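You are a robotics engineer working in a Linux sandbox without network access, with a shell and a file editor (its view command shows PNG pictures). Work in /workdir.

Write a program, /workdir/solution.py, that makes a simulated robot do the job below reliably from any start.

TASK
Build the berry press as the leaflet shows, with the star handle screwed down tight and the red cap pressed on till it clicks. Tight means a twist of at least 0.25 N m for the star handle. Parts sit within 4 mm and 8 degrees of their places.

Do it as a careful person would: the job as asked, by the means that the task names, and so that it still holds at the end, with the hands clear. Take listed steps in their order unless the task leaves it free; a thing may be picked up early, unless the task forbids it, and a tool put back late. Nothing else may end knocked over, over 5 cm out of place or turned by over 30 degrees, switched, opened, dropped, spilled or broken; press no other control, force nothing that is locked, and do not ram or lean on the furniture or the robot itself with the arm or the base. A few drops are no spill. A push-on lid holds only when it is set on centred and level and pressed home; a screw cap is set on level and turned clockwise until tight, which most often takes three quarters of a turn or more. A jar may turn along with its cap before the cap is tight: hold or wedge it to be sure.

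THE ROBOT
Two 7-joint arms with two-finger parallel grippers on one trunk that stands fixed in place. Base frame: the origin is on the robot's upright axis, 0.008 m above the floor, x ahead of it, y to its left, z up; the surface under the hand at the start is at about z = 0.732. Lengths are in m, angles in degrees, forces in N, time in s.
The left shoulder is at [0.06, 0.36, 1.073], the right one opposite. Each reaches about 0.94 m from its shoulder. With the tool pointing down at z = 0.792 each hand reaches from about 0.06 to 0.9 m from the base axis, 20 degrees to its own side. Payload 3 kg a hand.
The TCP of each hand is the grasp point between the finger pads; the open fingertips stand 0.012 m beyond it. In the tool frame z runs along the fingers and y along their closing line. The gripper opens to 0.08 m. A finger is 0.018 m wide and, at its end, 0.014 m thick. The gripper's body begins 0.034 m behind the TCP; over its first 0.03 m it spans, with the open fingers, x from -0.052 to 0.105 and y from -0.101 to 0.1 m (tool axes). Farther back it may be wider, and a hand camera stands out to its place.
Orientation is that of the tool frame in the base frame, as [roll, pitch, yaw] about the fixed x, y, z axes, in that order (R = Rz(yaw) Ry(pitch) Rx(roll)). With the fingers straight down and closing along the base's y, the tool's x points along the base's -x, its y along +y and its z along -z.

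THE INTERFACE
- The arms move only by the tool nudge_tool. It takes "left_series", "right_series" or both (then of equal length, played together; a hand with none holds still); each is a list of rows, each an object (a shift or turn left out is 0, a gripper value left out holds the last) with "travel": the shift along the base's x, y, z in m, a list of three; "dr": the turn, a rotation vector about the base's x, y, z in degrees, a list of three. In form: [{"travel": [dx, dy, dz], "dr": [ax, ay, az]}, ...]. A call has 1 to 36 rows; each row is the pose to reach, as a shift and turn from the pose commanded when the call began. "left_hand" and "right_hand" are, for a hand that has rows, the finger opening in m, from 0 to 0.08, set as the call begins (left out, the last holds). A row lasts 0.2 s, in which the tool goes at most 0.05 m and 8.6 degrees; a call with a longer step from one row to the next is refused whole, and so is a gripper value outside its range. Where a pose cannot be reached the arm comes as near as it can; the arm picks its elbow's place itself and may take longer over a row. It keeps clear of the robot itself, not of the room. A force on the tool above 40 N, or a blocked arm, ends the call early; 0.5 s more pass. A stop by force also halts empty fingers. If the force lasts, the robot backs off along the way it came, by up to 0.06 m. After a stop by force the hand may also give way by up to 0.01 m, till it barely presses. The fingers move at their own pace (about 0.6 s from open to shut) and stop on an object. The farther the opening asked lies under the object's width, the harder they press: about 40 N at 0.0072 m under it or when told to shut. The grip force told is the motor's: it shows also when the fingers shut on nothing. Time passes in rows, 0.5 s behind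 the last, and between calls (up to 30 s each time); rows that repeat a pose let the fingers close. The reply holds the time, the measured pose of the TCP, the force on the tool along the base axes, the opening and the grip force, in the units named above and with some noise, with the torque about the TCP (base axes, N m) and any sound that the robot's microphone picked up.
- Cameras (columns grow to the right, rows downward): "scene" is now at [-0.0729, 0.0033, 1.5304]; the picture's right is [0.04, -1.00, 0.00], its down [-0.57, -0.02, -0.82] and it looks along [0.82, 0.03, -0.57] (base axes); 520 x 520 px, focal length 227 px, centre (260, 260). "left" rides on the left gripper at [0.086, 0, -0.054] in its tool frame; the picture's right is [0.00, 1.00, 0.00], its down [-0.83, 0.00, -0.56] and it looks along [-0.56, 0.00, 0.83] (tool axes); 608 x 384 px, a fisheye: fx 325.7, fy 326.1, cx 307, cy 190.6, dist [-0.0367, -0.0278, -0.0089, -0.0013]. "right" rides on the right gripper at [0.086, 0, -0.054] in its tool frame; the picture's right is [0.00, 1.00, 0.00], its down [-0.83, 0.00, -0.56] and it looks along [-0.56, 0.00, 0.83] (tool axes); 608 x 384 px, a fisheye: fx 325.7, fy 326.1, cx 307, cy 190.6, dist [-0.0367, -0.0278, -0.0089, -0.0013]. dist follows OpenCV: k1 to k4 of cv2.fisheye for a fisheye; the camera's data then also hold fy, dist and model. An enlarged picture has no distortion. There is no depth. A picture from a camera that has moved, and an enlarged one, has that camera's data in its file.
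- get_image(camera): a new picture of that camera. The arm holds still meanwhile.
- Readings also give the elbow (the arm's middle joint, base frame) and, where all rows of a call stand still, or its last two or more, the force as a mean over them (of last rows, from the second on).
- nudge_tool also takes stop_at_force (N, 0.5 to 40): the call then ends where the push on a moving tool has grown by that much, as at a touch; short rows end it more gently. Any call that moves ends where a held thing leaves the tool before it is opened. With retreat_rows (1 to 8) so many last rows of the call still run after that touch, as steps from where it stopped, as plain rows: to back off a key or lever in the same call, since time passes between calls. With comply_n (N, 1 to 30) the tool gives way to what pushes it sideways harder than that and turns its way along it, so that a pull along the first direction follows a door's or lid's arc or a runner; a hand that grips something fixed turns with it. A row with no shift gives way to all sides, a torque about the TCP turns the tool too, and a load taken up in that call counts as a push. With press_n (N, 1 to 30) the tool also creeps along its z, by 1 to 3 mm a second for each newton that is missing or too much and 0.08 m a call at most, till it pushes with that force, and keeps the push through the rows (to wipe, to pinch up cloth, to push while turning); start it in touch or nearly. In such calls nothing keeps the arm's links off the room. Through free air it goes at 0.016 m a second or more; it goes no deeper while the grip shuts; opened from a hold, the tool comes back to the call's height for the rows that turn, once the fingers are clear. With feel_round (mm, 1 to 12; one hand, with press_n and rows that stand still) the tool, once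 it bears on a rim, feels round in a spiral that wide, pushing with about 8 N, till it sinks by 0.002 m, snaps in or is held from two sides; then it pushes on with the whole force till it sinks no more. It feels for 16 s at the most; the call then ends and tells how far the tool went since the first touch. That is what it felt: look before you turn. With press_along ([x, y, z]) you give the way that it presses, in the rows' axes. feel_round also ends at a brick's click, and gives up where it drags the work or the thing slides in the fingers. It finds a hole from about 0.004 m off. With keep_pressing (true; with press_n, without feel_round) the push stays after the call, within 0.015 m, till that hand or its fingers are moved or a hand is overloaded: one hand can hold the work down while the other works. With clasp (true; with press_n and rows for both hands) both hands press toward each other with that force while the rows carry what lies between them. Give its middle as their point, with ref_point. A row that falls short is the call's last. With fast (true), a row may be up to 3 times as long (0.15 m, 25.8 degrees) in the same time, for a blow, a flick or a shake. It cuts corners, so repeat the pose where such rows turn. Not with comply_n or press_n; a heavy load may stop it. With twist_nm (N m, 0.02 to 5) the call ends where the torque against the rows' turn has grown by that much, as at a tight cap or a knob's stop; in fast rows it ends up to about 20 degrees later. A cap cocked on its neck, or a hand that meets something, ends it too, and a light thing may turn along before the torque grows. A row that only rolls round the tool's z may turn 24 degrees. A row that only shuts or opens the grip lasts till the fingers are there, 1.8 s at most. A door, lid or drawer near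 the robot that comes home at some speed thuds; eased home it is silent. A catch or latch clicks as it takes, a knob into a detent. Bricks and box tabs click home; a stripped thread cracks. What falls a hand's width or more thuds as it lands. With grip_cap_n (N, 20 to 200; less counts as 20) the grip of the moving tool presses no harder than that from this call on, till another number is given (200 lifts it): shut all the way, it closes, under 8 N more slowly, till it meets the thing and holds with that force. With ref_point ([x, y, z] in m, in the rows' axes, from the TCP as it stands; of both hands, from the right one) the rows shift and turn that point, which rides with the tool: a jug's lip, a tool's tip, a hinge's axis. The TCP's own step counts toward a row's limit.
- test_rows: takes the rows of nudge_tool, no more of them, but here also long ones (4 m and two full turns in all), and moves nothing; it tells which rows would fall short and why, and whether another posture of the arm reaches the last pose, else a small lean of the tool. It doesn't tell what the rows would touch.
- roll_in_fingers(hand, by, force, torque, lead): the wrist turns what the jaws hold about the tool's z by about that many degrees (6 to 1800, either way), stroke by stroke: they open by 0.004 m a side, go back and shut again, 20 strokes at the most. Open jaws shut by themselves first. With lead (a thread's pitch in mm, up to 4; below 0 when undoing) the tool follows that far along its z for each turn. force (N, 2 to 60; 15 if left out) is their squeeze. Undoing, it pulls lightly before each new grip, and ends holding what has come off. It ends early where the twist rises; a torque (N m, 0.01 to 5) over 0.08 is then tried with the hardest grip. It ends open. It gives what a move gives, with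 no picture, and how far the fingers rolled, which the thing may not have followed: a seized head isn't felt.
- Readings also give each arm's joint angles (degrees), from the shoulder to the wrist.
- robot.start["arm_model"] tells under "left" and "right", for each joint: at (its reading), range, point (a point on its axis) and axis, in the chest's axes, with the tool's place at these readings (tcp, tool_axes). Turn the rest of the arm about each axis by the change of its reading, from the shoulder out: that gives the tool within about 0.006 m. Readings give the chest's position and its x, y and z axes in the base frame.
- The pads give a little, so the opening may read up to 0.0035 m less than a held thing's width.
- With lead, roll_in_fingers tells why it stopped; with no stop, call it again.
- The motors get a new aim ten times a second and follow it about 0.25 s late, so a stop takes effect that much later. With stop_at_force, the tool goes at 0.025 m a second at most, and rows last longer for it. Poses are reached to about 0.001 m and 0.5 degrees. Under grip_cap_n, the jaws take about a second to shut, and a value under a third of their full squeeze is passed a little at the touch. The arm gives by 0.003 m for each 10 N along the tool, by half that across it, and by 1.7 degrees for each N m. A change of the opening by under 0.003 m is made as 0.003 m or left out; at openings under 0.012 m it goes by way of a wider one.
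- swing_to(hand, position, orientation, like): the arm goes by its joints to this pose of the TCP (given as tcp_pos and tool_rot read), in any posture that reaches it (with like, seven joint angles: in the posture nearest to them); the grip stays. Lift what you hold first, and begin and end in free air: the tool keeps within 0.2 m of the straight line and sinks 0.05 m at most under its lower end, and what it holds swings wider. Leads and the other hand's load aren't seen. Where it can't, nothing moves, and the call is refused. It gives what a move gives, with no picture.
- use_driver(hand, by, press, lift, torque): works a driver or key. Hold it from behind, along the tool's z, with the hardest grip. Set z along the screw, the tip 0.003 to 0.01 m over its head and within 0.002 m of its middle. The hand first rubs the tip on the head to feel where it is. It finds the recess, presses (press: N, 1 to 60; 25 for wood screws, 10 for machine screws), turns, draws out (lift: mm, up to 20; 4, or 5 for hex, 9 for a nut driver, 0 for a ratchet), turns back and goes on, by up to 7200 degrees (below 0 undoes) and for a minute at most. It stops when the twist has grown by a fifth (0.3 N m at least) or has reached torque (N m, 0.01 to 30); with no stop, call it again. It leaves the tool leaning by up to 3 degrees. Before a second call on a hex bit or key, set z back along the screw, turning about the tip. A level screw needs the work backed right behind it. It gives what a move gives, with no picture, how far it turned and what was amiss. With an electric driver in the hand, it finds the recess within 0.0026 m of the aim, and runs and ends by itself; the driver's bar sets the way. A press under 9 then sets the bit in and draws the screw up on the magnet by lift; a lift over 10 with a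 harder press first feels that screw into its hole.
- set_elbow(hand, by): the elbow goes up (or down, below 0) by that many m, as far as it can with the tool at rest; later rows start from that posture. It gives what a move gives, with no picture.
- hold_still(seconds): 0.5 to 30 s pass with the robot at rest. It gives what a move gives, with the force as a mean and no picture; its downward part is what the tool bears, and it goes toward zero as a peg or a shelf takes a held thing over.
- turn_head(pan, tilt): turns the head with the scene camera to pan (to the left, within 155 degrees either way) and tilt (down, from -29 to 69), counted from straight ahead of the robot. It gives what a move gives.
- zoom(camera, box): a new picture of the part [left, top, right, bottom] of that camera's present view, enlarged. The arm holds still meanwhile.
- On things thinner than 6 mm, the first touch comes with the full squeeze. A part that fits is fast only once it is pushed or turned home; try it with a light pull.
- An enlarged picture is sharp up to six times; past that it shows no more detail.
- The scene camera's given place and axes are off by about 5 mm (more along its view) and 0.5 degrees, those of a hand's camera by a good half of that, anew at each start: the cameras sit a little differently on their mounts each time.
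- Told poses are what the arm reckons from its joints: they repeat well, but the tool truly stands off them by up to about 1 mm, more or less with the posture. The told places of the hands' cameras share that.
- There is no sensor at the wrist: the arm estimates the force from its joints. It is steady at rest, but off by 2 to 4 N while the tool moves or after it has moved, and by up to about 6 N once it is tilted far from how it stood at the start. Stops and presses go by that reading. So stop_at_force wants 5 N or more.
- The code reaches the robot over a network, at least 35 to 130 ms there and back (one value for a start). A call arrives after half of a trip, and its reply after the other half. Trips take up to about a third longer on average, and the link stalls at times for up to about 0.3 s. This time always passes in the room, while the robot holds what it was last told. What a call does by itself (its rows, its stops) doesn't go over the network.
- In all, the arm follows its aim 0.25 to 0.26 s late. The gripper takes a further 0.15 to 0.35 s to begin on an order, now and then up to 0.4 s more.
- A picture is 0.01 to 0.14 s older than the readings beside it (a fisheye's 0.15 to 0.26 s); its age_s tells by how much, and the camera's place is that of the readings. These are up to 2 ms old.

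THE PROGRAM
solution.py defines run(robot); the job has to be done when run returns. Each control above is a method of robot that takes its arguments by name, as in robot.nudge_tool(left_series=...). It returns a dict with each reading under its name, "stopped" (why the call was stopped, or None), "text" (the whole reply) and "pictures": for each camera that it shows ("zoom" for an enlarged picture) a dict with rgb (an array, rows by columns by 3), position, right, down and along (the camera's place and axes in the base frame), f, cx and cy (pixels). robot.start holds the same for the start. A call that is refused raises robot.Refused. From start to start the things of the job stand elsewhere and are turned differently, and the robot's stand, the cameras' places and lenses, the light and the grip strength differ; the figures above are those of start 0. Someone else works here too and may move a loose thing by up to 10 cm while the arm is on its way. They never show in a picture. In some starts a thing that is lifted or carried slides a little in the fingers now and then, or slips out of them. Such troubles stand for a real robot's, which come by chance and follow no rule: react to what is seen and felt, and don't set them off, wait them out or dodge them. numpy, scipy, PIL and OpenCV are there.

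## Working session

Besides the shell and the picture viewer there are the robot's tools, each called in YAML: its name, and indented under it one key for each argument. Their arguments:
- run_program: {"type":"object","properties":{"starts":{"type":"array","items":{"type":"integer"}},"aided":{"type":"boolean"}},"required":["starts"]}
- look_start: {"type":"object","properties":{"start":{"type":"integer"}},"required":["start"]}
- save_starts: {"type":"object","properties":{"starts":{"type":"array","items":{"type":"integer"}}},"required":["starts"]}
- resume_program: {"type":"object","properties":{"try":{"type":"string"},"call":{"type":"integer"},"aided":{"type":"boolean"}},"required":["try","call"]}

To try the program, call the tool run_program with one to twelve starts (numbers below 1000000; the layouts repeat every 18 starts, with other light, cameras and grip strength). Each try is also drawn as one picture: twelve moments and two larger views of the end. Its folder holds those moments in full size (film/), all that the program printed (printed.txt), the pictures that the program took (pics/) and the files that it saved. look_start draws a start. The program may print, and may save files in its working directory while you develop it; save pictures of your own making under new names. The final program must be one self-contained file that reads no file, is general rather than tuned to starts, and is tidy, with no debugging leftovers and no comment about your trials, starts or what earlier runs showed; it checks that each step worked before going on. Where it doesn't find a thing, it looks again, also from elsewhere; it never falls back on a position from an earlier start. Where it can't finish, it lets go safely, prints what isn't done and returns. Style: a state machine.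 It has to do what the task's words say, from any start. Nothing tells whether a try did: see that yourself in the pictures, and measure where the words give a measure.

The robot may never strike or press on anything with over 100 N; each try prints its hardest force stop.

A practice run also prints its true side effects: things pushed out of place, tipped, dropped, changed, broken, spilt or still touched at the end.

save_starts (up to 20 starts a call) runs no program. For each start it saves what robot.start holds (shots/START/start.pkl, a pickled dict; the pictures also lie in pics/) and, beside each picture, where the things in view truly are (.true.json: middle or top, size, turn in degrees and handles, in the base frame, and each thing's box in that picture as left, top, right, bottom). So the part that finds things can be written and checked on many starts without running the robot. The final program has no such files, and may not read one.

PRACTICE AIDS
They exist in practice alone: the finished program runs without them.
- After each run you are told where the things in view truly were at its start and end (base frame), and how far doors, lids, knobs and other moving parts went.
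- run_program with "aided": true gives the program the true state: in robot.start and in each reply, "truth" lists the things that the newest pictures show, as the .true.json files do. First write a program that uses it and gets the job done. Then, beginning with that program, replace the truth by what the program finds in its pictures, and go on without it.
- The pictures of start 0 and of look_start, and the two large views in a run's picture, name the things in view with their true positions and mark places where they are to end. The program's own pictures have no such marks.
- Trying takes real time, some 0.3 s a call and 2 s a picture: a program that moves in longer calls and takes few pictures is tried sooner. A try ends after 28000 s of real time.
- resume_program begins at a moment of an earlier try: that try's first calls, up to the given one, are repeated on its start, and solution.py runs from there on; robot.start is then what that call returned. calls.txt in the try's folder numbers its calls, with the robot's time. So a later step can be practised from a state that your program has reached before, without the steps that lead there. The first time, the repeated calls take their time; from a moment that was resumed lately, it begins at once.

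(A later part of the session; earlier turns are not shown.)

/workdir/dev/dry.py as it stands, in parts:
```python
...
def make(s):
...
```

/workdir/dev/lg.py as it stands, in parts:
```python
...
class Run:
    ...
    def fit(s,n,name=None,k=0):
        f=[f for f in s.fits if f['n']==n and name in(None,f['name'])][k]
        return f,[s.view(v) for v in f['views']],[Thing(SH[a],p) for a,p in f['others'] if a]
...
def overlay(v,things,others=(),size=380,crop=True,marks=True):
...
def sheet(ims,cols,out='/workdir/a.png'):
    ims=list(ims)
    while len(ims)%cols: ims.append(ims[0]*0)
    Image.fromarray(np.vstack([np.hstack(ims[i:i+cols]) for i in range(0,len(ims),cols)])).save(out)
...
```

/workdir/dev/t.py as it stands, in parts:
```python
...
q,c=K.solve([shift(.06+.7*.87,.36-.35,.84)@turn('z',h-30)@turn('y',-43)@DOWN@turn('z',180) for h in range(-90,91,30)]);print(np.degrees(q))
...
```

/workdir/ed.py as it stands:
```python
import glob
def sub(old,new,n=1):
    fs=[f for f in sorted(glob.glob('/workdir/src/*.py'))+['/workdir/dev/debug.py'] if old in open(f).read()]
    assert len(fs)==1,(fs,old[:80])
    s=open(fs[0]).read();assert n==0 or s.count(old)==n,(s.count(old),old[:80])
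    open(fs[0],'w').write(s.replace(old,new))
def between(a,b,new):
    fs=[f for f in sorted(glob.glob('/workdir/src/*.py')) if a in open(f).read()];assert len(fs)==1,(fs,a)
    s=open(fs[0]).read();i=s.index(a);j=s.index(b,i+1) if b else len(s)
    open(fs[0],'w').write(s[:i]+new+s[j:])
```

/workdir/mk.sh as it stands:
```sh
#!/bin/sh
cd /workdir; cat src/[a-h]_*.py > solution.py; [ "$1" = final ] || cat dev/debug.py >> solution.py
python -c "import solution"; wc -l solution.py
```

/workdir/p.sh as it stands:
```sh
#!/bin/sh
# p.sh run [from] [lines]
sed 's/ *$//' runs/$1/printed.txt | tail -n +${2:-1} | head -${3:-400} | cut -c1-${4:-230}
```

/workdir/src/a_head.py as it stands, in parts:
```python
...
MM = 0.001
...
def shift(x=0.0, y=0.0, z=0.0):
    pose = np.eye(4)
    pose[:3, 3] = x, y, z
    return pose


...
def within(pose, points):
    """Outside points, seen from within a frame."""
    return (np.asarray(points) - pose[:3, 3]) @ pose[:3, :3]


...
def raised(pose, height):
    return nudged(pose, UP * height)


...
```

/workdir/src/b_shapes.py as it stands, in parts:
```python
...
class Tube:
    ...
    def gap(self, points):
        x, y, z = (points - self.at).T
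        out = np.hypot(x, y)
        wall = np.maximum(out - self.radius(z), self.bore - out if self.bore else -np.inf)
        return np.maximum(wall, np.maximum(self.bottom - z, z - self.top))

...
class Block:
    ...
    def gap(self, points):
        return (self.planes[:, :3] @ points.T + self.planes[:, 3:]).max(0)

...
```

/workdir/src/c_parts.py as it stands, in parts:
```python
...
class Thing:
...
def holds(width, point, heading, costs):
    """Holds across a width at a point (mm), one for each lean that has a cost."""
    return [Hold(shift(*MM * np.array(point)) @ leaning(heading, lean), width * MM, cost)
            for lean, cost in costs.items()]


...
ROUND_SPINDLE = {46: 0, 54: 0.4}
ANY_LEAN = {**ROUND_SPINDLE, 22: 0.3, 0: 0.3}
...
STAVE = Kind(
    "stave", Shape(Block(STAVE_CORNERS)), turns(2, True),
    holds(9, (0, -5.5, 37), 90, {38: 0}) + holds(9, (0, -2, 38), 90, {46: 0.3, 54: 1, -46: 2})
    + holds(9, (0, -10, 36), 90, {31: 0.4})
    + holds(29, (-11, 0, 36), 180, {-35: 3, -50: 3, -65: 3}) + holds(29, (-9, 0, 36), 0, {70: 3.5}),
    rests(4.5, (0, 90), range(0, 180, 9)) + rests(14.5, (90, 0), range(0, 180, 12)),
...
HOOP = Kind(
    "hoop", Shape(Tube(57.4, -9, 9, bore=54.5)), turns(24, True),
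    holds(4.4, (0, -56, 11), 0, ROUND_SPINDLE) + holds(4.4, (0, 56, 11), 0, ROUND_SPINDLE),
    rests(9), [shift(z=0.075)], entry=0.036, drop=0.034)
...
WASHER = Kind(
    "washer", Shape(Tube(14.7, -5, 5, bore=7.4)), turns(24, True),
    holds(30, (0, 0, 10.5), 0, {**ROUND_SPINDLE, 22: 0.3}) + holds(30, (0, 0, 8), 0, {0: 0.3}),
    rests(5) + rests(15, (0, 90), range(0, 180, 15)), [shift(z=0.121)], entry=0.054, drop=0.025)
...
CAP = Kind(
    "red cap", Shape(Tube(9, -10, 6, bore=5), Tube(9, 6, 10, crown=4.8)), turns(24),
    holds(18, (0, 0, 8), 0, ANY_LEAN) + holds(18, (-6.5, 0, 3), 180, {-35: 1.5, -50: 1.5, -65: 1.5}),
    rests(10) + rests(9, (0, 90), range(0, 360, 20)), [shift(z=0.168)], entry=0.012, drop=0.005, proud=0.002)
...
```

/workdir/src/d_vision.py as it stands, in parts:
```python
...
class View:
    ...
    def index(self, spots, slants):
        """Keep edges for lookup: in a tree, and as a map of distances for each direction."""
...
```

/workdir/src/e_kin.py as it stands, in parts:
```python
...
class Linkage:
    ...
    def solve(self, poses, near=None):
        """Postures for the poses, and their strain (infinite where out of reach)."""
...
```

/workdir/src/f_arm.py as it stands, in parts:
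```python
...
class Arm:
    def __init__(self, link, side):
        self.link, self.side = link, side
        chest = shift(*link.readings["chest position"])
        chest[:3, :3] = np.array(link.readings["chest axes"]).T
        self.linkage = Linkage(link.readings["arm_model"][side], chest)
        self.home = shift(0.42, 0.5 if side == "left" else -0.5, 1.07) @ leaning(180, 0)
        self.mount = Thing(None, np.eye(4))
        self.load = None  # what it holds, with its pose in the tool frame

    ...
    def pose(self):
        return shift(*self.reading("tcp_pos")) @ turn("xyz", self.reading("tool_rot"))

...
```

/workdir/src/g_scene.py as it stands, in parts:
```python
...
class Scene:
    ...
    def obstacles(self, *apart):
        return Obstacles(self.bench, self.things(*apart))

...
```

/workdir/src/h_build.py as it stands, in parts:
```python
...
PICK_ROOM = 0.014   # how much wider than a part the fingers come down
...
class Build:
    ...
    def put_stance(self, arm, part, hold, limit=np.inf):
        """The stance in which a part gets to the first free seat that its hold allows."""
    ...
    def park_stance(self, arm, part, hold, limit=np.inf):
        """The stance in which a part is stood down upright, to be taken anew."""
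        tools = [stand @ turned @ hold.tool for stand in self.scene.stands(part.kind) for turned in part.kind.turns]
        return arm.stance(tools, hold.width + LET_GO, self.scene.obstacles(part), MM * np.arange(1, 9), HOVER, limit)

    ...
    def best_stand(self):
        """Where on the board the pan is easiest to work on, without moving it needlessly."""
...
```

```bash
cd /workdir && export OMP_NUM_THREADS=1 OPENBLAS_NUM_THREADS=1 && cat > dev/d2.py <<'E'
from dry import *
WASHER.holds+=holds(30,(0,0,10.5),0,{62:1,70:1})+holds(30,(-3,0,11),0,{54:1,62:1})+holds(30,(-6,0,11),0,{46:1,54:1})
CAP.holds+=holds(18,(0,0,14),0,{46:1,54:1,62:1})+holds(18,(-4,0,14),0,{46:1,54:1,62:1})
for s,K in (('12',WASHER),('30',WASHER),('48',WASHER),('47',CAP),('29',CAP),('11',CAP)):
    B,S=make(s);S.pan.pose=B.best_stand()
    for p,seat in zip(S.parts,STAVE.seats+[p.kind.seats[0] for p in S.parts[8:]]):
        if p.kind is K: break
        p.pose=S.pan.pose@seat;p.mounted=True;p.seat=seat
    print(s,p.place,within(S.bench.pose,p.place)*1000,[(q.kind.name,(within(S.bench.pose,q.place)*1000).round()) for q in S.parts[12:]])
    O=S.obstacles(p)
    for h in K.holds:
        for a in B.arms:
            T=[p.pose@t@h.tool for t in K.turns];J,c=a.linkage.solve(T)
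            L=[(i,round(float(c[i]),1),round(float(a.gap(O,raised(T[i],.003),J[i],h.width+PICK_ROOM,graze=MM))*1000)) for i in range(24) if c[i]<99 and T[i][2,2]<-.25]
            if L: print(K.holds.index(h),a.side,sorted(L,key=lambda x:-x[2])[:4],round(B.put_stance(a,p,h).cost,1),round(B.park_stance(a,p,h).cost,1))
E
cd dev && python d2.py
```

```text
12 [ 0.78 -0.28  0.76] [ 133.94 -331.79    4.  ] [('star handle', array([ -96., -316.,   12.])), ('red cap', array([  2., 204.,  10.]))]
0 right [(12, 0.3, -18), (11, 0.2, -22), (13, 1.1, -22), (10, 0.3, -23)] 0.8 0.2
1 right [(12, 0.3, -2), (11, 0.2, -6), (10, 0.3, -10), (9, 0.4, -27)] 0.8 0.4
2 right [(10, 1.8, -56), (12, 1.0, -57), (11, 1.1, -58), (13, 1.4, -58)] 0.9 0.2
4 right [(12, 0.4, 9), (11, 0.3, 6), (13, 1.3, 6), (10, 0.3, -5)] 0.9 inf
5 right [(12, 0.7, 8), (11, 0.5, 5), (13, 0.8, 5), (10, 0.4, -1)] 1.0 inf
6 right [(12, 0.3, 1), (11, 0.2, -3), (10, 0.3, -7), (9, 0.4, -26)] 0.8 0.4
7 right [(11, 0.3, 7), (12, 0.4, 7), (13, 1.2, 7), (10, 0.3, -3)] 0.8 inf
8 right [(12, 0.3, -12), (11, 0.2, -16), (13, 1.2, -16), (10, 0.3, -17)] 0.8 0.2
9 right [(12, 0.3, 4), (11, 0.2, 0), (10, 0.3, -4), (9, 0.4, -25)] 0.8 0.4
30 [ 0.78 -0.28  0.75] [ 133.94 -331.79    3.  ] [('star handle', array([ -96., -316.,   12.])), ('red cap', array([  2., 204.,  10.]))]
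0 right [(12, 0.3, -18), (11, 0.2, -22), (13, 1.2, -22), (10, 0.3, -23)] 0.8 0.2
1 right [(12, 0.3, -2), (11, 0.2, -7), (10, 0.3, -10), (9, 0.5, -26)] 0.8 0.4
2 right [(10, 1.9, -57), (12, 1.0, -57), (11, 1.1, -59), (13, 1.4, -59)] 0.9 0.2
4 right [(12, 0.4, 8), (11, 0.3, 5), (13, 1.2, 5), (10, 0.3, -6)] 0.9 inf
5 right [(12, 0.7, 8), (11, 0.6, 4), (13, 0.8, 4), (10, 0.4, -1)] 1.0 inf
6 right [(12, 0.3, 1), (11, 0.2, -4), (10, 0.3, -8), (9, 0.4, -26)] 0.8 0.4
7 right [(11, 0.3, 6), (12, 0.4, 6), (13, 1.2, 6), (10, 0.3, -3)] 0.8 inf
8 right [(12, 0.3, -12), (11, 0.2, -16), (13, 1.2, -16), (10, 0.3, -18)] 0.8 0.2
9 right [(12, 0.3, 4), (11, 0.2, -1), (10, 0.3, -5), (9, 0.4, -26)] 0.8 0.4
48 [ 0.78 -0.28  0.76] [ 133.94 -331.79    4.  ] [('star handle', array([ -96., -316.,   12.])), ('red cap', array([  2., 204.,  10.]))]
0 right [(12, 0.3, -18), (11, 0.2, -22), (13, 1.1, -22), (10, 0.3, -23)] 0.8 0.2
1 right [(12, 0.3, -2), (11, 0.2, -6), (10, 0.3, -10), (9, 0.4, -27)] 0.8 0.4
2 right [(10, 1.7, -56), (12, 1.0, -57), (11, 1.1, -58), (13, 1.4, -58)] 0.9 0.1
4 right [(12, 0.4, 9), (11, 0.3, 6), (13, 1.3, 6), (10, 0.3, -5)] 0.9 inf
5 right [(12, 0.7, 8), (11, 0.5, 5), (13, 0.7, 5), (10, 0.4, -1)] 1.0 inf
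6 right [(12, 0.3, 1), (11, 0.2, -3), (10, 0.3, -7), (9, 0.4, -26)] 0.8 0.4
7 right [(11, 0.3, 7), (12, 0.4, 7), (13, 1.3, 7), (10, 0.3, -3)] 0.8 inf
8 right [(12, 0.3, -12), (11, 0.2, -16), (13, 1.1, -16), (10, 0.3, -17)] 0.8 0.2
9 right [(12, 0.3, 4), (11, 0.2, 0), (10, 0.3, -4), (9, 0.4, -25)] 0.8 0.4
47 [0.94 0.29 0.75] [140.18 272.14   1.  ] [('star handle', array([-80.,  15., 138.])), ('red cap', array([140., 272.,   1.]))]
0 left [(20, 2.8, -5), (21, 2.6, -5)] 0.6 0.4
1 left [(20, 3.4, -9), (21, 2.9, -13)] 0.6 0.4
4 left [(20, 2.4, -11)] 0.5 0.8
5 left [(19, 2.3, -33), (20, 2.2, -33), (21, 2.3, -33)] 0.7 inf
7 left [(20, 2.6, 0), (21, 2.4, -1)] 0.6 0.3
8 left [(20, 3.0, -8), (21, 2.6, -8)] 0.6 0.4
9 left [(19, 4.2, -14), (21, 3.9, -14)] 0.7 0.6
10 left [(20, 2.3, -3), (21, 2.0, -4), (22, 2.7, -4)] 0.6 0.3
11 left [(19, 3.3, -9), (20, 2.7, -9), (21, 2.3, -10), (22, 2.7, -10)] 0.6 0.3
12 left [(21, 3.6, -14), (22, 3.0, -16)] 0.7 0.6Traceback (most recent call last):
  File "/workdir/dev/d2.py", line 9, in <module>
    print(s,p.place,within(S.bench.pose,p.place)*1000,[(q.kind.name,(within(S.bench.pose,q.place)*1000).round()) for q in S.parts[12:]])
            ^^^^^^^
  File "/workdir/src/c_parts.py", line 11, in place
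    return self.pose[:3, 3]
           ~~~~~~~~~^^^^^^^
TypeError: 'NoneType' object is not subscriptable
```

```bash
cd /workdir && export OMP_NUM_THREADS=1 OPENBLAS_NUM_THREADS=1 && cat > dev/d2.py <<'E'
from dry import *
CAP.holds[:]=holds(18,(0,0,8),0,{30:1,35:1,40:1})+holds(18,(0,0,11),0,{30:1,35:1,40:1,46:1})+holds(18,(-4,0,11),0,{30:1,35:1,40:1,46:1})
for s,K in (('47',CAP),('29',CAP),('11',CAP)):
    B,S=make(s)
    if S.parts[-1].pose is None: S.parts[-1].pose=S.bench.pose@shift(.140,.272,.001)
    S.pan.pose=B.best_stand()
    for p,seat in zip(S.parts,STAVE.seats+[p.kind.seats[0] for p in S.parts[8:]]):
        if p.kind is K: break
        p.pose=S.pan.pose@seat;p.mounted=True;p.seat=seat
    print(s,p.place,within(S.bench.pose,p.place)*1000,[(q.kind.name,(within(S.bench.pose,q.place)*1000).round()) for q in S.parts[12:]])
    O=S.obstacles(p)
    for h in K.holds:
        for a in B.arms:
            T=[p.pose@t@h.tool for t in K.turns];J,c=a.linkage.solve(T)
            L=[(i,round(float(c[i]),1),round(float(a.gap(O,raised(T[i],.003),J[i],h.width+PICK_ROOM,graze=MM))*1000),np.degrees(J[i]).round()) for i in range(24) if c[i]<99 and T[i][2,2]<-.25]
            if L: print(K.holds.index(h),a.side,sorted(L,key=lambda x:-x[2])[:2],round(B.put_stance(a,p,h).cost,1),round(B.park_stance(a,p,h).cost,1))
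print(np.degrees([B.arms[0].linkage.low,B.arms[0].linkage.high]),B.link.readings['arm_model']['left']['range'])
E
cd dev && python d2.py
```

```text
47 [0.94 0.29 0.75] [140.18 272.14   1.  ] [('star handle', array([-80.,  15., 138.])), ('red cap', array([140., 272.,   1.]))]
2 left [(20, 2.9, 0, array([   4.,   83.,    1.,   45.,    2.,   12., -184.]))] 0.5 0.3
5 left [(20, 2.8, 2, array([   4.,   82.,    1.,   46.,    2.,   12., -184.])), (21, 2.7, 2, array([   7.,   82.,   -7.,   44.,  -16.,   16., -148.]))] 0.5 0.3
6 left [(20, 2.7, -3, array([   3.,   83.,    2.,   48.,    2.,    3., -186.])), (21, 2.5, -3, array([   9.,   83.,  -13.,   47.,  -20.,    7., -139.]))] 0.6 0.3
8 left [(20, 2.7, 3, array([   4.,   81.,    1.,   45.,    2.,   19., -184.]))] 0.5 0.3
9 left [(20, 2.3, -1, array([   4.,   80.,    1.,   49.,    2.,   10., -185.])), (21, 2.2, -1, array([   7.,   81.,   -7.,   48.,  -17.,   14., -147.]))] 0.5 0.3
10 left [(20, 2.3, -5, array([   3.,   81.,    2.,   51.,    2.,    2., -186.])), (21, 2.1, -6, array([  10.,   81.,  -14.,   50.,  -20.,    6., -138.]))] 0.6 0.3
29 [0.94 0.29 0.75] [140. 272.   1.] [('star handle', array([-80.,  15., 138.])), ('red cap', array([140., 272.,   1.]))]
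2 left [(23, 3.9, 1, array([   2.,   83.,    5.,   44.,   11.,   14., -202.])), (0, 2.7, -1, array([   6.,   83.,   -4.,   45.,   -8.,   13., -164.]))] 0.5 0.4
5 left [(23, 3.7, 3, array([   2.,   82.,    5.,   45.,   11.,   14., -202.])), (0, 2.6, 1, array([   6.,   82.,   -4.,   46.,   -8.,   13., -164.]))] 0.5 0.4
6 left [(0, 2.4, -4, array([   7.,   83.,   -8.,   48.,   -9.,    4., -160.]))] 0.6 0.4
8 left [(0, 2.6, 4, array([   5.,   81.,   -2.,   45.,   -6.,   19., -167.])), (23, 3.5, 1, array([   3.,   81.,    3.,   44.,    9.,   20., -198.]))] 0.5 0.3
9 left [(0, 2.1, 0, array([   6.,   80.,   -4.,   49.,   -8.,   11., -164.])), (23, 3.3, 0, array([   2.,   80.,    5.,   49.,   12.,   12., -203.]))] 0.5 0.3
10 left [(22, 3.9, -4, array([  1.,  81.,   9.,  45.,  45.,  17., 112.])), (0, 2.0, -5, array([   8.,   81.,   -8.,   51.,   -8.,    3., -160.]))] 0.6 0.4
11 [0.79 0.24 0.76] [139.93 272.15   1.  ] [('star handle', array([ -5., -15., 138.])), ('red cap', array([140., 272.,   1.]))]
0 left [(20, 0.5, 5, array([  11.,   53.,   -3.,   98.,   -6.,   -1., -170.])), (21, 0.4, 5, array([  23.,   54.,  -15.,   97.,   -8.,    2., -146.]))] 0.4 0.1
1 left [(20, 0.7, 4, array([  13.,   54.,   -4.,  100.,   -1.,   -9., -173.])), (21, 0.5, 3, array([  23.,   55.,  -20.,   97.,  -35.,   -3., -119.]))] 0.5 0.1
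2 left [(19, 1.0, 0, array([  -4.,   57.,    9.,   98.,  -28.,  -14., -172.])), (20, 1.1, 0, array([  14.,   55.,   -3.,  101.,    5.,  -16., -179.]))] 0.5 0.1
3 left [(21, 0.4, 6, array([  23.,   54.,  -15.,   98.,   -9.,    2., -146.])), (20, 0.5, 5, array([  11.,   53.,   -3.,   99.,   -6.,   -1., -170.]))] 0.4 0.1
4 left [(21, 0.5, 5, array([  23.,   55.,  -19.,   97.,  -36.,   -3., -118.])), (20, 0.7, 4, array([  13.,   54.,   -4.,  100.,   -1.,   -9., -173.]))] 0.5 0.1
5 left [(19, 1.0, 2, array([  -4.,   56.,    9.,   99.,  -28.,  -14., -172.])), (20, 1.1, 2, array([  14.,   55.,   -3.,  101.,    5.,  -16., -179.]))] 0.5 0.1
6 left [(0, 0.5, 1, array([ 26.,  57., -13.,  84., -56.,  40., -62.])), (1, 0.6, 1, array([ 22.,  61.,  -6.,  73., -51.,  57., -58.]))] 0.6 0.1
7 left [(21, 0.4, 4, array([  23.,   53.,  -16.,   99.,   -8.,    2., -146.])), (20, 0.5, 3, array([  12.,   52.,   -3.,  100.,   -5.,   -2., -170.]))] 0.4 0.1
8 left [(20, 0.7, 3, array([  13.,   53.,   -4.,  101.,   -1.,   -9., -173.])), (21, 0.5, 3, array([  24.,   54.,  -20.,   98.,  -34.,   -3., -119.]))] 0.5 0.1
9 left [(0, 0.4, 1, array([ 23.,  56., -10.,  84., -52.,  39., -67.])), (1, 0.5, 1, array([ 21.,  60.,  -5.,  75., -46.,  54., -62.]))] 0.5 0.1
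10 left [(0, 0.5, 1, array([ 26.,  57., -13.,  84., -56.,  41., -61.])), (1, 0.6, 1, array([ 22.,  61.,  -6.,  73., -51.,  57., -58.]))] 0.6 0.1
[[-164.  -99. -164.   44. -125.  -30. -209.]
 [ 164.   99.  164.  174.  125.  179.  119.]] [[-164.0, 164.0], [-99.0, 99.0], [-164.0, 164.0], [6.0, 174.0], [-164.0, 164.0], [-33.0, 179.0], [-209.0, 119.0]]
```

```bash
cd /workdir && export OMP_NUM_THREADS=1 OPENBLAS_NUM_THREADS=1 && python - <<'E'
from ed import *
sub('''holds(30, (0, 0, 10.5), 0, {**ROUND_SPINDLE, 22: 0.3})''','''holds(30, (0, 0, 10.5), 0, {**ROUND_SPINDLE, 22: 0.3, 62: 1.2})''')
sub('''    holds(18, (0, 0, 8), 0, ANY_LEAN) + holds(18, (-6.5, 0, 3), 180, {-35: 1.5, -50: 1.5, -65: 1.5}),''','''    holds(18, (0, 0, 8), 0, ANY_LEAN) + holds(18, (-4, 0, 11), 0, {35: 1.2})
    + holds(18, (-6.5, 0, 3), 180, {-35: 1.5, -50: 1.5, -65: 1.5}),''')
E
./mk.sh; cd dev; (python dry.py 12 & python dry.py 47; wait)
```

```text
1647 solution.py
 47 [ inf 0.76] [-111.   25.] -15 1s | l0:0.7/0.8/1 l4:0.6/0.9/6 l4:0.6/1.9/1 l4:0.5/1.1/1 l0:0.8/0.6/1 l4:0.6/1.8/1 l4:0.6/1.0/1 l4:0.6/0.8/6 r0:1.0/0.8/32 clasp [0.6, 0.3] r0:1.0/1.0/34 r0:0.4/0.9/5 r4:0.9/1.1/8 r2:0.2/0.4/9 l4:3.4/0.5/3 clasp [0.4, 0.6] 11
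 12 [0.96 0.96] [0. 0.] 0 1s | l4:0.3/0.7/1 l0:0.4/0.7/1 l4:0.3/1.5/6 l0:0.4/0.7/1 l4:0.7/0.6/1 l4:0.8/1.6/1 l4:1.0/0.5/1 l4:0.9/1.0/6 l2:0.9/0.6/32 clasp [0.4, 0.3] r0:0.3/0.9/34 r0:0.1/0.8/5 r3:0.5/0.9/1 r0:0.2/0.5/9 l3:0.2/0.3/3 clasp [0.5, 0.5] 11
```

run_program:
  starts: [108,118,120,119]
  aided: true

```text
start 108: the program ran to its end; ended at 668 s after 412 calls; force stops 0; side effects: none; picture: runs/028_start108/film.png
truly, at the start (base frame, m): berry press pan middle [0.654, 0.003, 0.826], turned -84.0 degrees; oak stave middle [0.695, 0.153, 0.786], turned -84.0 degrees; oak stave middle [0.69, 0.205, 0.786], turned -84.0 degrees; oak stave middle [0.685, 0.257, 0.786], turned -84.0 degrees; oak stave middle [0.679, 0.308, 0.786], turned -84.0 degrees; oak stave middle [0.596, 0.143, 0.786], turned -84.0 degrees; oak stave middle [0.591, 0.195, 0.786], turned -84.0 degrees; oak stave middle [0.585, 0.246, 0.786], turned -84.0 degrees; oak stave middle [0.58, 0.298, 0.786], turned -84.0 degrees; basket hoop middle [0.734, -0.169, 0.75], turned -84.0 degrees; pressing plate middle [0.742, -0.358, 0.762], turned -84.0 degrees; spacer block middle [0.625, -0.408, 0.76], turned 82.0 degrees; thrust washer middle [0.616, -0.198, 0.746], turned 47.0 degrees; star handle middle [0.586, -0.315, 0.753], turned 3.0 degrees; spindle cap middle [0.532, 0.273, 0.751], turned -131.0 degrees; press parts board middle [0.661, 0.004, 0.744], turned -84.0 degrees
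truly, at the end (base frame, m): berry press pan middle [0.654, 0.003, 0.826], turned -84.0 degrees; oak stave middle [0.62, 0.0, 0.798], turned -174.0 degrees; oak stave middle [0.694, 0.039, 0.799], turned -129.0 degrees; oak stave middle [0.661, 0.049, 0.799], turned 96.0 degrees; oak stave middle [0.63, 0.033, 0.798], turned -39.0 degrees; oak stave middle [0.71, 0.009, 0.799], turned 6.0 degrees; oak stave middle [0.636, -0.031, 0.798], turned 51.0 degrees; oak stave middle [0.7, -0.023, 0.799], turned -39.0 degrees; oak stave middle [0.671, -0.039, 0.798], turned 96.0 degrees; basket hoop middle [0.663, 0.007, 0.825], turned -80.0 degrees; pressing plate middle [0.742, -0.358, 0.762], turned -84.0 degrees; spacer block middle [0.625, -0.409, 0.76], turned 82.0 degrees; thrust washer middle [0.616, -0.198, 0.746], turned 47.0 degrees; star handle middle [0.586, -0.315, 0.753], turned 3.0 degrees; spindle cap middle [0.532, 0.273, 0.751], turned -131.0 degrees; press parts board middle [0.661, 0.004, 0.744], turned -84.0 degrees

start 118: the program ran to its end; ended at 1544 s after 810 calls; force stops 0; side effects: none; picture: runs/028_start118/film.png
truly, at the start (base frame, m): berry press pan middle [0.733, 0.03, 0.828], turned 3.0 degrees; oak stave middle [0.821, 0.165, 0.788], turned -92.0 degrees; oak stave middle [0.823, 0.217, 0.788], turned -92.0 degrees; oak stave middle [0.825, 0.269, 0.788], turned -92.0 degrees; oak stave middle [0.827, 0.321, 0.788], turned -92.0 degrees; oak stave middle [0.721, 0.168, 0.788], turned -92.0 degrees; oak stave middle [0.723, 0.22, 0.788], turned -92.0 degrees; oak stave middle [0.725, 0.272, 0.788], turned -92.0 degrees; oak stave middle [0.727, 0.324, 0.788], turned -92.0 degrees; basket hoop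 middle [0.815, -0.16, 0.752], turned -92.0 degrees; pressing plate middle [0.799, -0.337, 0.764], turned 52.0 degrees; spacer block middle [0.66, -0.163, 0.765], turned -15.0 degrees; thrust washer middle [0.641, -0.302, 0.748], turned -4.0 degrees; star handle middle [0.629, -0.377, 0.746], turned -157.0 degrees; spindle cap middle [0.623, 0.253, 0.743], turned 87.0 degrees; press parts board middle [0.766, 0.022, 0.745], turned -92.0 degrees
truly, at the end (base frame, m): berry press pan middle [0.733, 0.029, 0.828], turned 3.0 degrees; oak stave middle [0.735, -0.003, 0.8], turned -87.0 degrees; oak stave middle [0.767, 0.011, 0.8], turned -42.0 degrees; oak stave middle [0.686, 0.039, 0.8], turned -177.0 degrees; oak stave middle [0.778, 0.044, 0.8], turned -177.0 degrees; oak stave middle [0.698, 0.072, 0.8], turned 139.0 degrees; oak stave middle [0.729, 0.088, 0.8], turned -87.0 degrees; oak stave middle [0.702, 0.007, 0.8], turned -132.0 degrees; oak stave middle [0.763, 0.076, 0.8], turned -132.0 degrees; basket hoop middle [0.733, 0.043, 0.822], turned -85.0 degrees; pressing plate middle [0.799, -0.337, 0.764], turned 52.0 degrees; spacer block middle [0.66, -0.163, 0.765], turned -15.0 degrees; thrust washer middle [0.641, -0.302, 0.748], turned -4.0 degrees; star handle middle [0.629, -0.377, 0.746], turned -157.0 degrees; spindle cap middle [0.623, 0.253, 0.743], turned 87.0 degrees

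start 120: the program ran to its end; ended at 507 s after 302 calls; force stops 0; side effects: none; picture: runs/028_start120/film.png
truly, at the start (base frame, m): berry press pan middle [0.646, 0.052, 0.827], turned -92.0 degrees; oak stave middle [0.708, 0.195, 0.787], turned -92.0 degrees; oak stave middle [0.71, 0.247, 0.787], turned -92.0 degrees; oak stave middle [0.711, 0.299, 0.787], turned -92.0 degrees; oak stave middle [0.713, 0.351, 0.787], turned -92.0 degrees; oak stave middle [0.608, 0.198, 0.787], turned -92.0 degrees; oak stave middle [0.61, 0.25, 0.787], turned -92.0 degrees; oak stave middle [0.611, 0.302, 0.787], turned -92.0 degrees; oak stave middle [0.613, 0.354, 0.787], turned -92.0 degrees; basket hoop middle [0.703, -0.13, 0.751], turned -92.0 degrees; pressing plate middle [0.672, -0.356, 0.76], turned 67.0 degrees; spacer block middle [0.51, -0.068, 0.761], turned 97.0 degrees; thrust washer middle [0.775, -0.285, 0.745], turned 178.0 degrees; star handle middle [0.546, -0.261, 0.754], turned 133.0 degrees; spindle cap middle [0.662, 0.255, 0.752], turned -72.0 degrees; berry press leaflet middle [0.915, -0.242, 0.866], turned -90.0 degrees
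truly, at the end (base frame, m): berry press pan middle [0.646, 0.052, 0.827], turned -92.0 degrees; oak stave middle [0.702, 0.05, 0.799], turned 178.0 degrees; oak stave middle [0.629, 0.083, 0.799], turned 133.0 degrees; oak stave middle [0.661, 0.095, 0.799], turned -92.0 degrees; oak stave middle [0.691, 0.081, 0.799], turned -137.0 degrees; oak stave middle [0.612, 0.052, 0.799], turned 178.0 degrees; oak stave middle [0.689, 0.019, 0.799], turned 133.0 degrees; oak stave middle [0.626, 0.021, 0.799], turned 43.0 degrees; oak stave middle [0.657, 0.005, 0.799], turned 88.0 degrees; basket hoop middle [0.656, 0.047, 0.829], turned -31.0 degrees; pressing plate middle [0.672, -0.356, 0.76], turned 67.0 degrees; spacer block middle [0.51, -0.068, 0.761], turned 97.0 degrees; thrust washer middle [0.775, -0.285, 0.745], turned 178.0 degrees; star handle middle [0.546, -0.26, 0.754], turned 133.0 degrees; spindle cap middle [0.662, 0.255, 0.752], turned -72.0 degrees; press parts board middle [0.653, 0.051, 0.744], turned -92.0 degrees

start 119: the program ran to its end; ended at 1451 s after 821 calls; force stops 0; side effects: none; picture: runs/028_start119/film.png
truly, at the start (base frame, m): berry press pan middle [0.687, -0.039, 0.824], turned -174.0 degrees; oak stave middle [0.703, 0.109, 0.784], turned -88.0 degrees; oak stave middle [0.701, 0.161, 0.784], turned -88.0 degrees; oak stave middle [0.699, 0.213, 0.784], turned -88.0 degrees; oak stave middle [0.696, 0.265, 0.784], turned -88.0 degrees; oak stave middle [0.603, 0.105, 0.784], turned -88.0 degrees; oak stave middle [0.601, 0.157, 0.784], turned -88.0 degrees; oak stave middle [0.599, 0.209, 0.784], turned -88.0 degrees; oak stave middle [0.597, 0.261, 0.784], turned -88.0 degrees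; basket hoop middle [0.751, -0.221, 0.748], turned 94.0 degrees; pressing plate middle [0.762, -0.429, 0.76], turned 24.0 degrees; spacer block middle [0.574, -0.197, 0.761], turned 99.0 degrees; thrust washer middle [0.528, -0.128, 0.742], turned 124.0 degrees; star handle middle [0.536, -0.441, 0.743], turned 87.0 degrees; spindle cap middle [0.788, 0.239, 0.74], turned 54.0 degrees; press parts board middle [0.658, -0.038, 0.742], turned -88.0 degrees
truly, at the end (base frame, m): berry press pan middle [0.669, -0.024, 0.824], turned -159.0 degrees; oak stave middle [0.716, -0.018, 0.796], turned -159.0 degrees; oak stave middle [0.633, -0.017, 0.796], turned 156.0 degrees; oak stave middle [0.692, 0.007, 0.796], turned -114.0 degrees; oak stave middle [0.656, 0.006, 0.797], turned 111.0 degrees; oak stave middle [0.631, -0.051, 0.796], turned 21.0 degrees; oak stave middle [0.715, -0.054, 0.796], turned -24.0 degrees; oak stave middle [0.654, -0.077, 0.796], turned 65.0 degrees; oak stave middle [0.689, -0.078, 0.796], turned 111.0 degrees; basket hoop middle [0.674, -0.038, 0.82], turned 99.0 degrees; pressing plate middle [0.762, -0.43, 0.759], turned 24.0 degrees; spacer block middle [0.573, -0.197, 0.761], turned 99.0 degrees; thrust washer middle [0.527, -0.128, 0.741], turned 124.0 degrees; star handle middle [0.536, -0.441, 0.743], turned 87.0 degrees; spindle cap middle [0.788, 0.239, 0.74], turned 54.0 degrees
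```

```bash
cd /workdir && for s in 108 118 120 119; do echo == $s; grep -E '^[a-z_]+: |Not done|Traceback' runs/028_start$s/printed.txt | cut -c1-220; done; n=$(grep -n 'INSERT hoop' runs/028_start108/printed.txt | head -1 | cut -d: -f1); ./p.sh 028_start108 $n 70 250
```

```text
== 108
settle: the hoop does not settle on its posts
settle: the hoop is not where it should be
Traceback (most recent call last):
== 118
settle: the hoop does not settle on its posts
settle: the hoop does not settle on its posts
settle: the hoop does not settle on its posts
settle: the hoop does not settle on its posts
settle: the hoop does not settle on its posts
settle: the hoop does not settle on its posts
Not done: pressing plate, spacer, washer, star handle, red cap
== 120
settle: the hoop is not where it should be
Traceback (most recent call last):
== 119
settle: the hoop does not settle on its posts
settle: the hoop does not settle on its posts
settle: the hoop does not settle on its posts
settle: the hoop does not settle on its posts
settle: the hoop does not settle on its posts
settle: the hoop does not settle on its posts
Not done: pressing plate, spacer, washer, star handle, red cap
433.2 # 280 INSERT hoop r [ 28  37  -8 102  65  64  48] w 0.004 cpu 46 cost 2.53 lift 31 hold -1
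438.7 # 283 INSPECT hoop r [ 28  32  -8 103  63  65  51] w 0.0118 cpu 46
      misfit [ 0.2 31.4  0.1]
      #289 fit pan v2 q0.68 moved [-0.3  0.9  0.1] [-0.  -0.  -0.2] tilt 0/0 err [-0.2 -0.7  0.4]
      #289 fit hoop v2 q0.86 moved [-4.6  0.8 16.1] [ 2.  -3.4  0.1] tilt 4/3 err [ 0.3 -1.6  0.8]
      misfit [ 4.4 25.4  3.8]
443.9 # 289 SETTLE hoop r [ 24  33 -10 103  61  69  48] w 0.0797 cpu 47
      misfit [ 4.4 25.4  3.8]
      #306 fit pan v2 q0.68 moved [ 1.2  0.4 -0. ] [-0.   0.   0.2] tilt 0/0 err [ 0.9 -0.4  0.4]
      #306 fit hoop v2 q0.88 moved [-3.   3.3  6.7] [ -5.7 -10.4   0. ] tilt 12/10 err [ 1.8 -0.8 -1.9]
      misfit [ 4.5  6.7 11.8]
      misfit [ 4.5  6.7 11.8]
      #323 fit pan v2 q0.75 moved [ 0.3  0.5 -0.1] [-0.   0.   0.3] tilt 0/0 err [1.2 0.1 0.2]
      #323 fit hoop v2 q0.79 moved [-2.8  3.3  7.2] [-4.8 -9.8  0. ] tilt 11/10 err [ 2.4 -0.3 -1.6]
      misfit [ 4.3  7.2 10.9]
      misfit [ 4.3  7.2 10.9]
      #340 fit pan v2 q0.78 moved [ 0.   0.2 -0. ] [-0.   0.  -0.1] tilt 0/0 err [1.2 0.3 0.2]
      #340 fit hoop v2 q0.81 moved [-2.5  3.   7.3] [-4.7 -9.8  0. ] tilt 11/10 err [ 1.7 -0.5 -1.5]
      misfit [ 3.9  7.3 10.9]
      misfit [ 3.9  7.3 10.9]
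      #357 fit pan v2 q0.79 moved [-0.2 -0.1 -0.1] [-0.   0.  -0.1] tilt 0/0 err [1.  0.1 0.1]
      #357 fit hoop v2 q0.79 moved [-2.3  2.5  6.5] [ -6.1 -10.1   0. ] tilt 12/10 err [ 1.7 -1.  -2.4]
      misfit [ 3.4  6.5 11.8]
      misfit [ 3.4  6.5 11.8]
      #374 fit pan v2 q0.77 moved [-0.   0.2 -0.1] [-0.   0.  -0.1] tilt 0/0 err [1.  0.3 0.1]
      #374 fit hoop v2 q0.87 moved [-2.1  2.4  7.4] [-5.  -8.9  0. ] tilt 10/10 err [ 1.8 -0.  -1.5]
      misfit [ 3.2  7.4 10.2]
settle: the hoop does not settle on its posts
600.6 # 374 RECOVER hoop r [  16   59   10   54   20   73 -106] w 0.0797 cpu 52
604.1 # 376 SETTLE hoop r [  15   56   10   52   20   78 -104] w 0.0797 cpu 52
      misfit [ 3.2  7.4 10.2]
      #393 fit pan v2 q0.76 moved [ 0.1  0.1 -0. ] [-0.  0. -0.] tilt 0/0 err [1.1 0.4 0. ]
      #393 fit hoop v2 q0.92 moved [-2.5  2.3  7.3] [-5.  -9.5  0. ] tilt 11/10 err [ 1.6 -0.1 -1.7]
      misfit [ 3.3  7.3 10.8]
      misfit [ 3.3  7.3 10.8]
      #410 fit pan v2 q0.76 moved [-0.2 -0.2 -0. ] [-0.   0.   0.1] tilt 0/0 err [1.  0.2 0. ]
      #410 fit hoop v2 q0.32 moved [-0.6  0.8 -0.7] [ 2.4 -1.7 -0. ] tilt 3/10 err [ 3.3 -1.8 -9.7]
settle: the hoop is not where it should be
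664.6 # 410 RECOVER hoop r [  15   59   10   55   20   73 -107] w 0.0797 cpu 55
668.1 # 412 SETTLE hoop r [  15   56   11   53   20   77 -105] w 0.0797 cpu 55
Traceback (most recent call last):
  File "solution.py", line 1644, in run
    try: _B.run()
         ~~~~~~^^
  File "solution.py", line 1124, in run
    state = state()
  File "solution.py", line 1633, in g
    return f(s)
  File "solution.py", line 1497, in settle
    if not self.hoop_is_amiss():
           ~~~~~~~~~~~~~~~~~~^^
  File "solution.py", line 1293, in hoop_is_amiss
    beside, above, lean = self.scene.misfit(self.scene.first(HOOP))
                          ~~~~~~~~~~~~~~~~~^^^^^^^^^^^^^^^^^^^^^^^^
  File "solution.py", line 1639, in _dmis
    r=_mis(s,p);print('      misfit',np.array(r)*[1000,1000,1]);return r
  File "solution.py", line 1082, in misfit
    off = inv(self.pan.pose @ part.seat) @ part.pose
          ~~~~~~~~~~~~~~~~~~~~~~~~~~~~~~~^~~~~~~~~~~
ValueError: matmul: Input operand 1 does not have enough dimensions (has 0, gufunc core with signature (n?,k),(k,m?)->(n?,m?) requires 1)
```

```bash
cd /workdir && for s in 118 120 119; do echo == $s; n=$(grep -n 'INSERT hoop' runs/028_start$s/printed.txt | head -1 | cut -d: -f1); ./p.sh 028_start$s $n 24 200 | grep -v 'fit pan' | uniq; done; cat dev/lg.py; ls runs/028_start108/pics | tail -40 | tr '\n' ' '
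```

```text
== 118
445.9 # 274 INSERT hoop r [ 48  46 -13  87 -49  51 -66] w 0.0043 cpu 44 cost 2.65 lift 32 hold -1
451.7 # 277 INSPECT hoop r [ 48  42 -13  88 -48  54 -69] w 0.0112 cpu 44
      misfit [ 0.5 32.1  0.1]
      #283 fit hoop v2 q0.91 moved [-3.8  3.5 17.9] [-0.6 -1.6  0. ] tilt 2/3 err [ 0.1  0.3 -1.5]
      misfit [ 5.1 27.4  1.6]
456.4 # 283 SETTLE hoop r [ 45  57  -5  59 -42  58 -86] w 0.0801 cpu 45
      misfit [ 5.1 27.4  1.6]
    465.2 # 287 set_elbow [] [0.7282, -0.0166, 0.8767] [-0.9, -1.7, -1.1] 0.0399
      #301 fit hoop v2 q0.74 moved [1.2 3.7 3.8] [ 2.7 -4.7 -0. ] tilt 5/11 err [  2.9   1.5 -11.1]
      misfit [3.9 3.8 5.4]
      #318 fit hoop v2 q0.68 moved [-0.5  3.7  5.2] [-3.2 -2.9  0. ] tilt 4/9 err [ 0.7 -0.5 -7.9]
      misfit [3.8 5.2 4.3]
      #335 fit hoop v2 q0.66 moved [-1.   3.8  4.8] [-4.  -4.9  0. ] tilt 6/9 err [-0.1 -0.4 -8.3]
      misfit [3.9 4.8 6.3]
      #352 fit hoop v2 q0.89 moved [-0.3  3.6  3.6] [-3.6 -4.5  0. ] tilt 6/5 err [-0.4 -0.5 -0.4]
      misfit [3.7 3.6 5.8]
== 120
456.3 # 273 INSERT hoop l [ 32  46  10  83 -41  88 -35] w 0.0042 cpu 46 cost 2.56 lift 32 hold -1
461.9 # 276 INSPECT hoop l [ 32  42  10  83 -40  91 -37] w 0.0112 cpu 46
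      misfit [ 0.7 33.4  0.2]
      #282 fit hoop v2 q0.92 moved [ 4.2  0.4 17.9] [ 1.5  3.9 -0. ] tilt 4/3 err [-0.6  0.9 -0.8]
      misfit [ 4.2 28.   4.3]
467.4 # 282 SETTLE hoop l [ 30  28  14 106 -51  67 -48] w 0.0796 cpu 47
      misfit [ 4.2 28.   4.3]
    475.6 # 286 set_elbow [] [0.6791, 0.1117, 0.8763] [-1.1, -1.9, 1.5] 0.0396
      #300 fit hoop v2 q0.30 moved [-1.3 -1.9  1.1] [ 1.3  0.  -0. ] tilt 1/9 err [  0.6   2.5 -10.8]
settle: the hoop is not where it should be
502.8 # 300 RECOVER hoop l [ -5  17  27 120   6  44 -88] w 0.0796 cpu 48
506.6 # 302 SETTLE hoop l [ -6  13  28 118   8  50 -89] w 0.0796 cpu 48
Traceback (most recent call last):
  File "solution.py", line 1644, in run
    try: _B.run()
         ~~~~~~^^
  File "solution.py", line 1124, in run
    state = state()
  File "solution.py", line 1633, in g
    return f(s)
  File "solution.py", line 1497, in settle
    if not self.hoop_is_amiss():
== 119
471.3 # 288 INSERT hoop r [ 35  34   2 104 -58  60 -49] w 0.0043 cpu 48 cost 2.57 lift 32 hold -1
477.0 # 291 INSPECT hoop r [ 35  30   3 105 -56  62 -53] w 0.0115 cpu 48
      misfit [ 0.2 32.2  0. ]
      #297 fit hoop v2 q0.70 moved [ 2.6 -1.6 -0.9] [1.  2.4 0. ] tilt 3/8 err [-4.   0.3 -0.5]
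      misfit [2.3 8.8 2.5]
481.8 # 297 SETTLE hoop r [ 40  53   5  67 -52  75 -62] w 0.0799 cpu 49
      misfit [2.3 8.8 2.5]
      #314 fit hoop v2 q0.88 moved [ 2.6 -2.3  5.4] [ 0.5  8.4 -0. ] tilt 8/8 err [-0.7  0.1 -1.9]
      misfit [3.5 5.4 8.4]
      #331 fit hoop v2 q0.83 moved [ 1.9 -1.9  4.8] [0.3 8.6 0. ] tilt 9/8 err [-1.  -0.6 -1.4]
      misfit [2.7 4.8 8.6]
      #348 fit hoop v2 q0.90 moved [ 2.1 -1.2  5.1] [-0.2  8.7  0. ] tilt 9/8 err [-1.   0.2 -1. ]
      misfit [2.4 5.1 8.7]
      #365 fit hoop v2 q0.85 moved [ 2.6 -1.3  4.6] [-0.5  7.8  0. ] tilt 8/8 err [-0.6  0.3 -1.5]
      misfit [2.9 4.6 7.8]
import pickle,glob,time,sys,os
os.environ['OMP_NUM_THREADS']=os.environ['OPENBLAS_NUM_THREADS']='1'
from PIL import Image
for f in sorted(glob.glob('/workdir/src/[a-h]_*.py')): exec(compile(open(f).read(),f,'exec'))
np.set_printoptions(suppress=True,linewidth=200,precision=2)
KINDS={k.name:k for k in(PAN,STAVE,HOOP,PLATE,SPACER,WASHER,HANDLE,CAP)}
SH={n:k.shape for n,k in KINDS.items()};SH['rack']=RACK;SH['board']=BOARD_WITH_STAVES
ORDER=[STAVE]*8+[HOOP,PLATE,SPACER,WASHER,HANDLE,CAP]
class Run:
    def __init__(s,d):
        d='/workdir/runs/'+d;s.d=d;log=pickle.load(open(d+'/log.pkl','rb'))
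        fs=sorted((f for f in glob.glob(d+'/pics/*.png') if '/000_' not in f),key=lambda f:int(f.split('/')[-1].split('_')[0]))
        if len(fs)!=len(log): print('pics',len(fs),len(log))
        for l,f in zip(log,fs): l['file']=f
        s.log={l['n']:l for l in log}
        s.fits=pickle.load(open(d+'/fits.pkl','rb')) if os.path.exists(d+'/fits.pkl') else []
    def pic(s,n): l=s.log[n];return dict(l['pic'],rgb=np.array(Image.open(l['file']).convert('RGB')))
    def view(s,n):
        l=s.log[n];m=Thing(None,l['mount'])
        if l['cam']=='scene':
            T=[]
            while 'zoom' in s.log[n]['file']: T.insert(0,s.pic(n));n-=1
            rows={}
            for t in T: rows.setdefault(round(t['cy']),[]).append(t['rgb'])
            return View(dict(T[0],rgb=np.vstack([np.hstack(r) for r in rows.values()])),m)
        return View(s.pic(n),m,Thing(hand_shape(round(l['opening']/MM)),l['tool']))
    def things(s,n):
        l=s.log[n]
        return [Thing(sh,p) for sh,p in [(RACK,l['bench']),(PAN.shape,l['pan'])]+[(k.shape,p) for k,p in zip(ORDER,l['parts'])] if p is not None]
    def fit(s,n,name=None,k=0):
        f=[f for f in s.fits if f['n']==n and name in(None,f['name'])][k]
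        return f,[s.view(v) for v in f['views']],[Thing(SH[a],p) for a,p in f['others'] if a]
    def doubt(s,f):
        d=Doubt(Thing(SH[f['name']],f['start']),1,1,f['frame']);d.spread=f['spread'];return d
def overlay(v,things,others=(),size=380,crop=True,marks=True):
    P=np.vstack([v.project(t.skin) for t in things]);c=(P.min(0)+P.max(0))/2;h=np.ptp(P,axis=0).max()*.6+6
    if not crop: c=v.corner/2;h=v.corner.max()/2
    k=size/(2*h);M=np.array([[k,0,size/2-k*c[0]],[0,k,size/2-k*c[1]]])
    im=cv2.warpAffine(v.rgb,M,(size,size),flags=cv2.INTER_CUBIC)
    for u in (v.spots*k+M[:,2]).round().astype(int):
        if marks and 0<=u[0]<size and 0<=u[1]<size: im[u[1],u[0]]=(0,255,255)
    for t in things:
        e=v.edges(t,others)
        if not len(e) or not marks: continue
        for u in v.project(carry(t.pose,e[:,:3])): cv2.circle(im,tuple((u*k+M[:,2]).round().astype(int).tolist()),1,(255,0,0),-1)
        for u in v.project(v.misses(e,t.pose,.0005)[0]): cv2.circle(im,tuple((u*k+M[:,2]).round().astype(int).tolist()),1,(0,0,255),-1)
    return im if v.hand is None else im[::-1,::-1].copy()
def sheet(ims,cols,out='/workdir/a.png'):
    ims=list(ims)
    while len(ims)%cols: ims.append(ims[0]*0)
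    Image.fromarray(np.vstack([np.hstack(ims[i:i+cols]) for i in range(0,len(ims),cols)])).save(out)
def err(a,b):
    t,r=change(b,a);return np.r_[t*1000,np.degrees(r)].round(1)
if __name__=='__main__':
    ims=[]
    for a in sys.argv[1:]:
        if '_start' in a: R=Run(a);continue
        n,_,name=a.partition(':');f,V,O=R.fit(int(n),next((k for k in SH if name and name in k),None))
        ims+=[overlay(v,[Thing(SH[f['name']],f['pose'])],O) for v in V]
    sheet(ims,min(len(ims),4))
303_right.json 303_right.png 307_right.json 307_right.png 312_right.json 312_right.png 315_right.json 315_right.png 323_right.json 323_right.png 326_right.json 326_right.png 341_right.json 341_right.png 344_right.json 344_right.png 359_right.json 359_right.png 362_right.json 362_right.png 377_right.json 377_right.png 380_right.json 380_right.png 395_right.json 395_right.png 398_right.json 398_right.png 413_right.json 413_right.png 416_right.json 416_right.png 433_right.json 433_right.png 436_right.json 436_right.png 451_right.json 451_right.png 454_right.json 454_right.png 
```

```bash
cd /workdir && cat > dev/v1.py <<'E'
from lg import *
ims=[]
for r,ns in (('028_start108',(306,374)),('028_start118',(301,352)),('028_start120',(300,)),('028_start119',(348,))):
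    R=Run(r)
    for n in ns:
        f,V,O=R.fit(n,'hoop')
        ims+=[overlay(v,[Thing(HOOP.shape,f['pose'])],O,size=450,marks=False) for v in V]
sheet(ims,4)
E
cd dev && python v1.py
```

```text
(no output)
```

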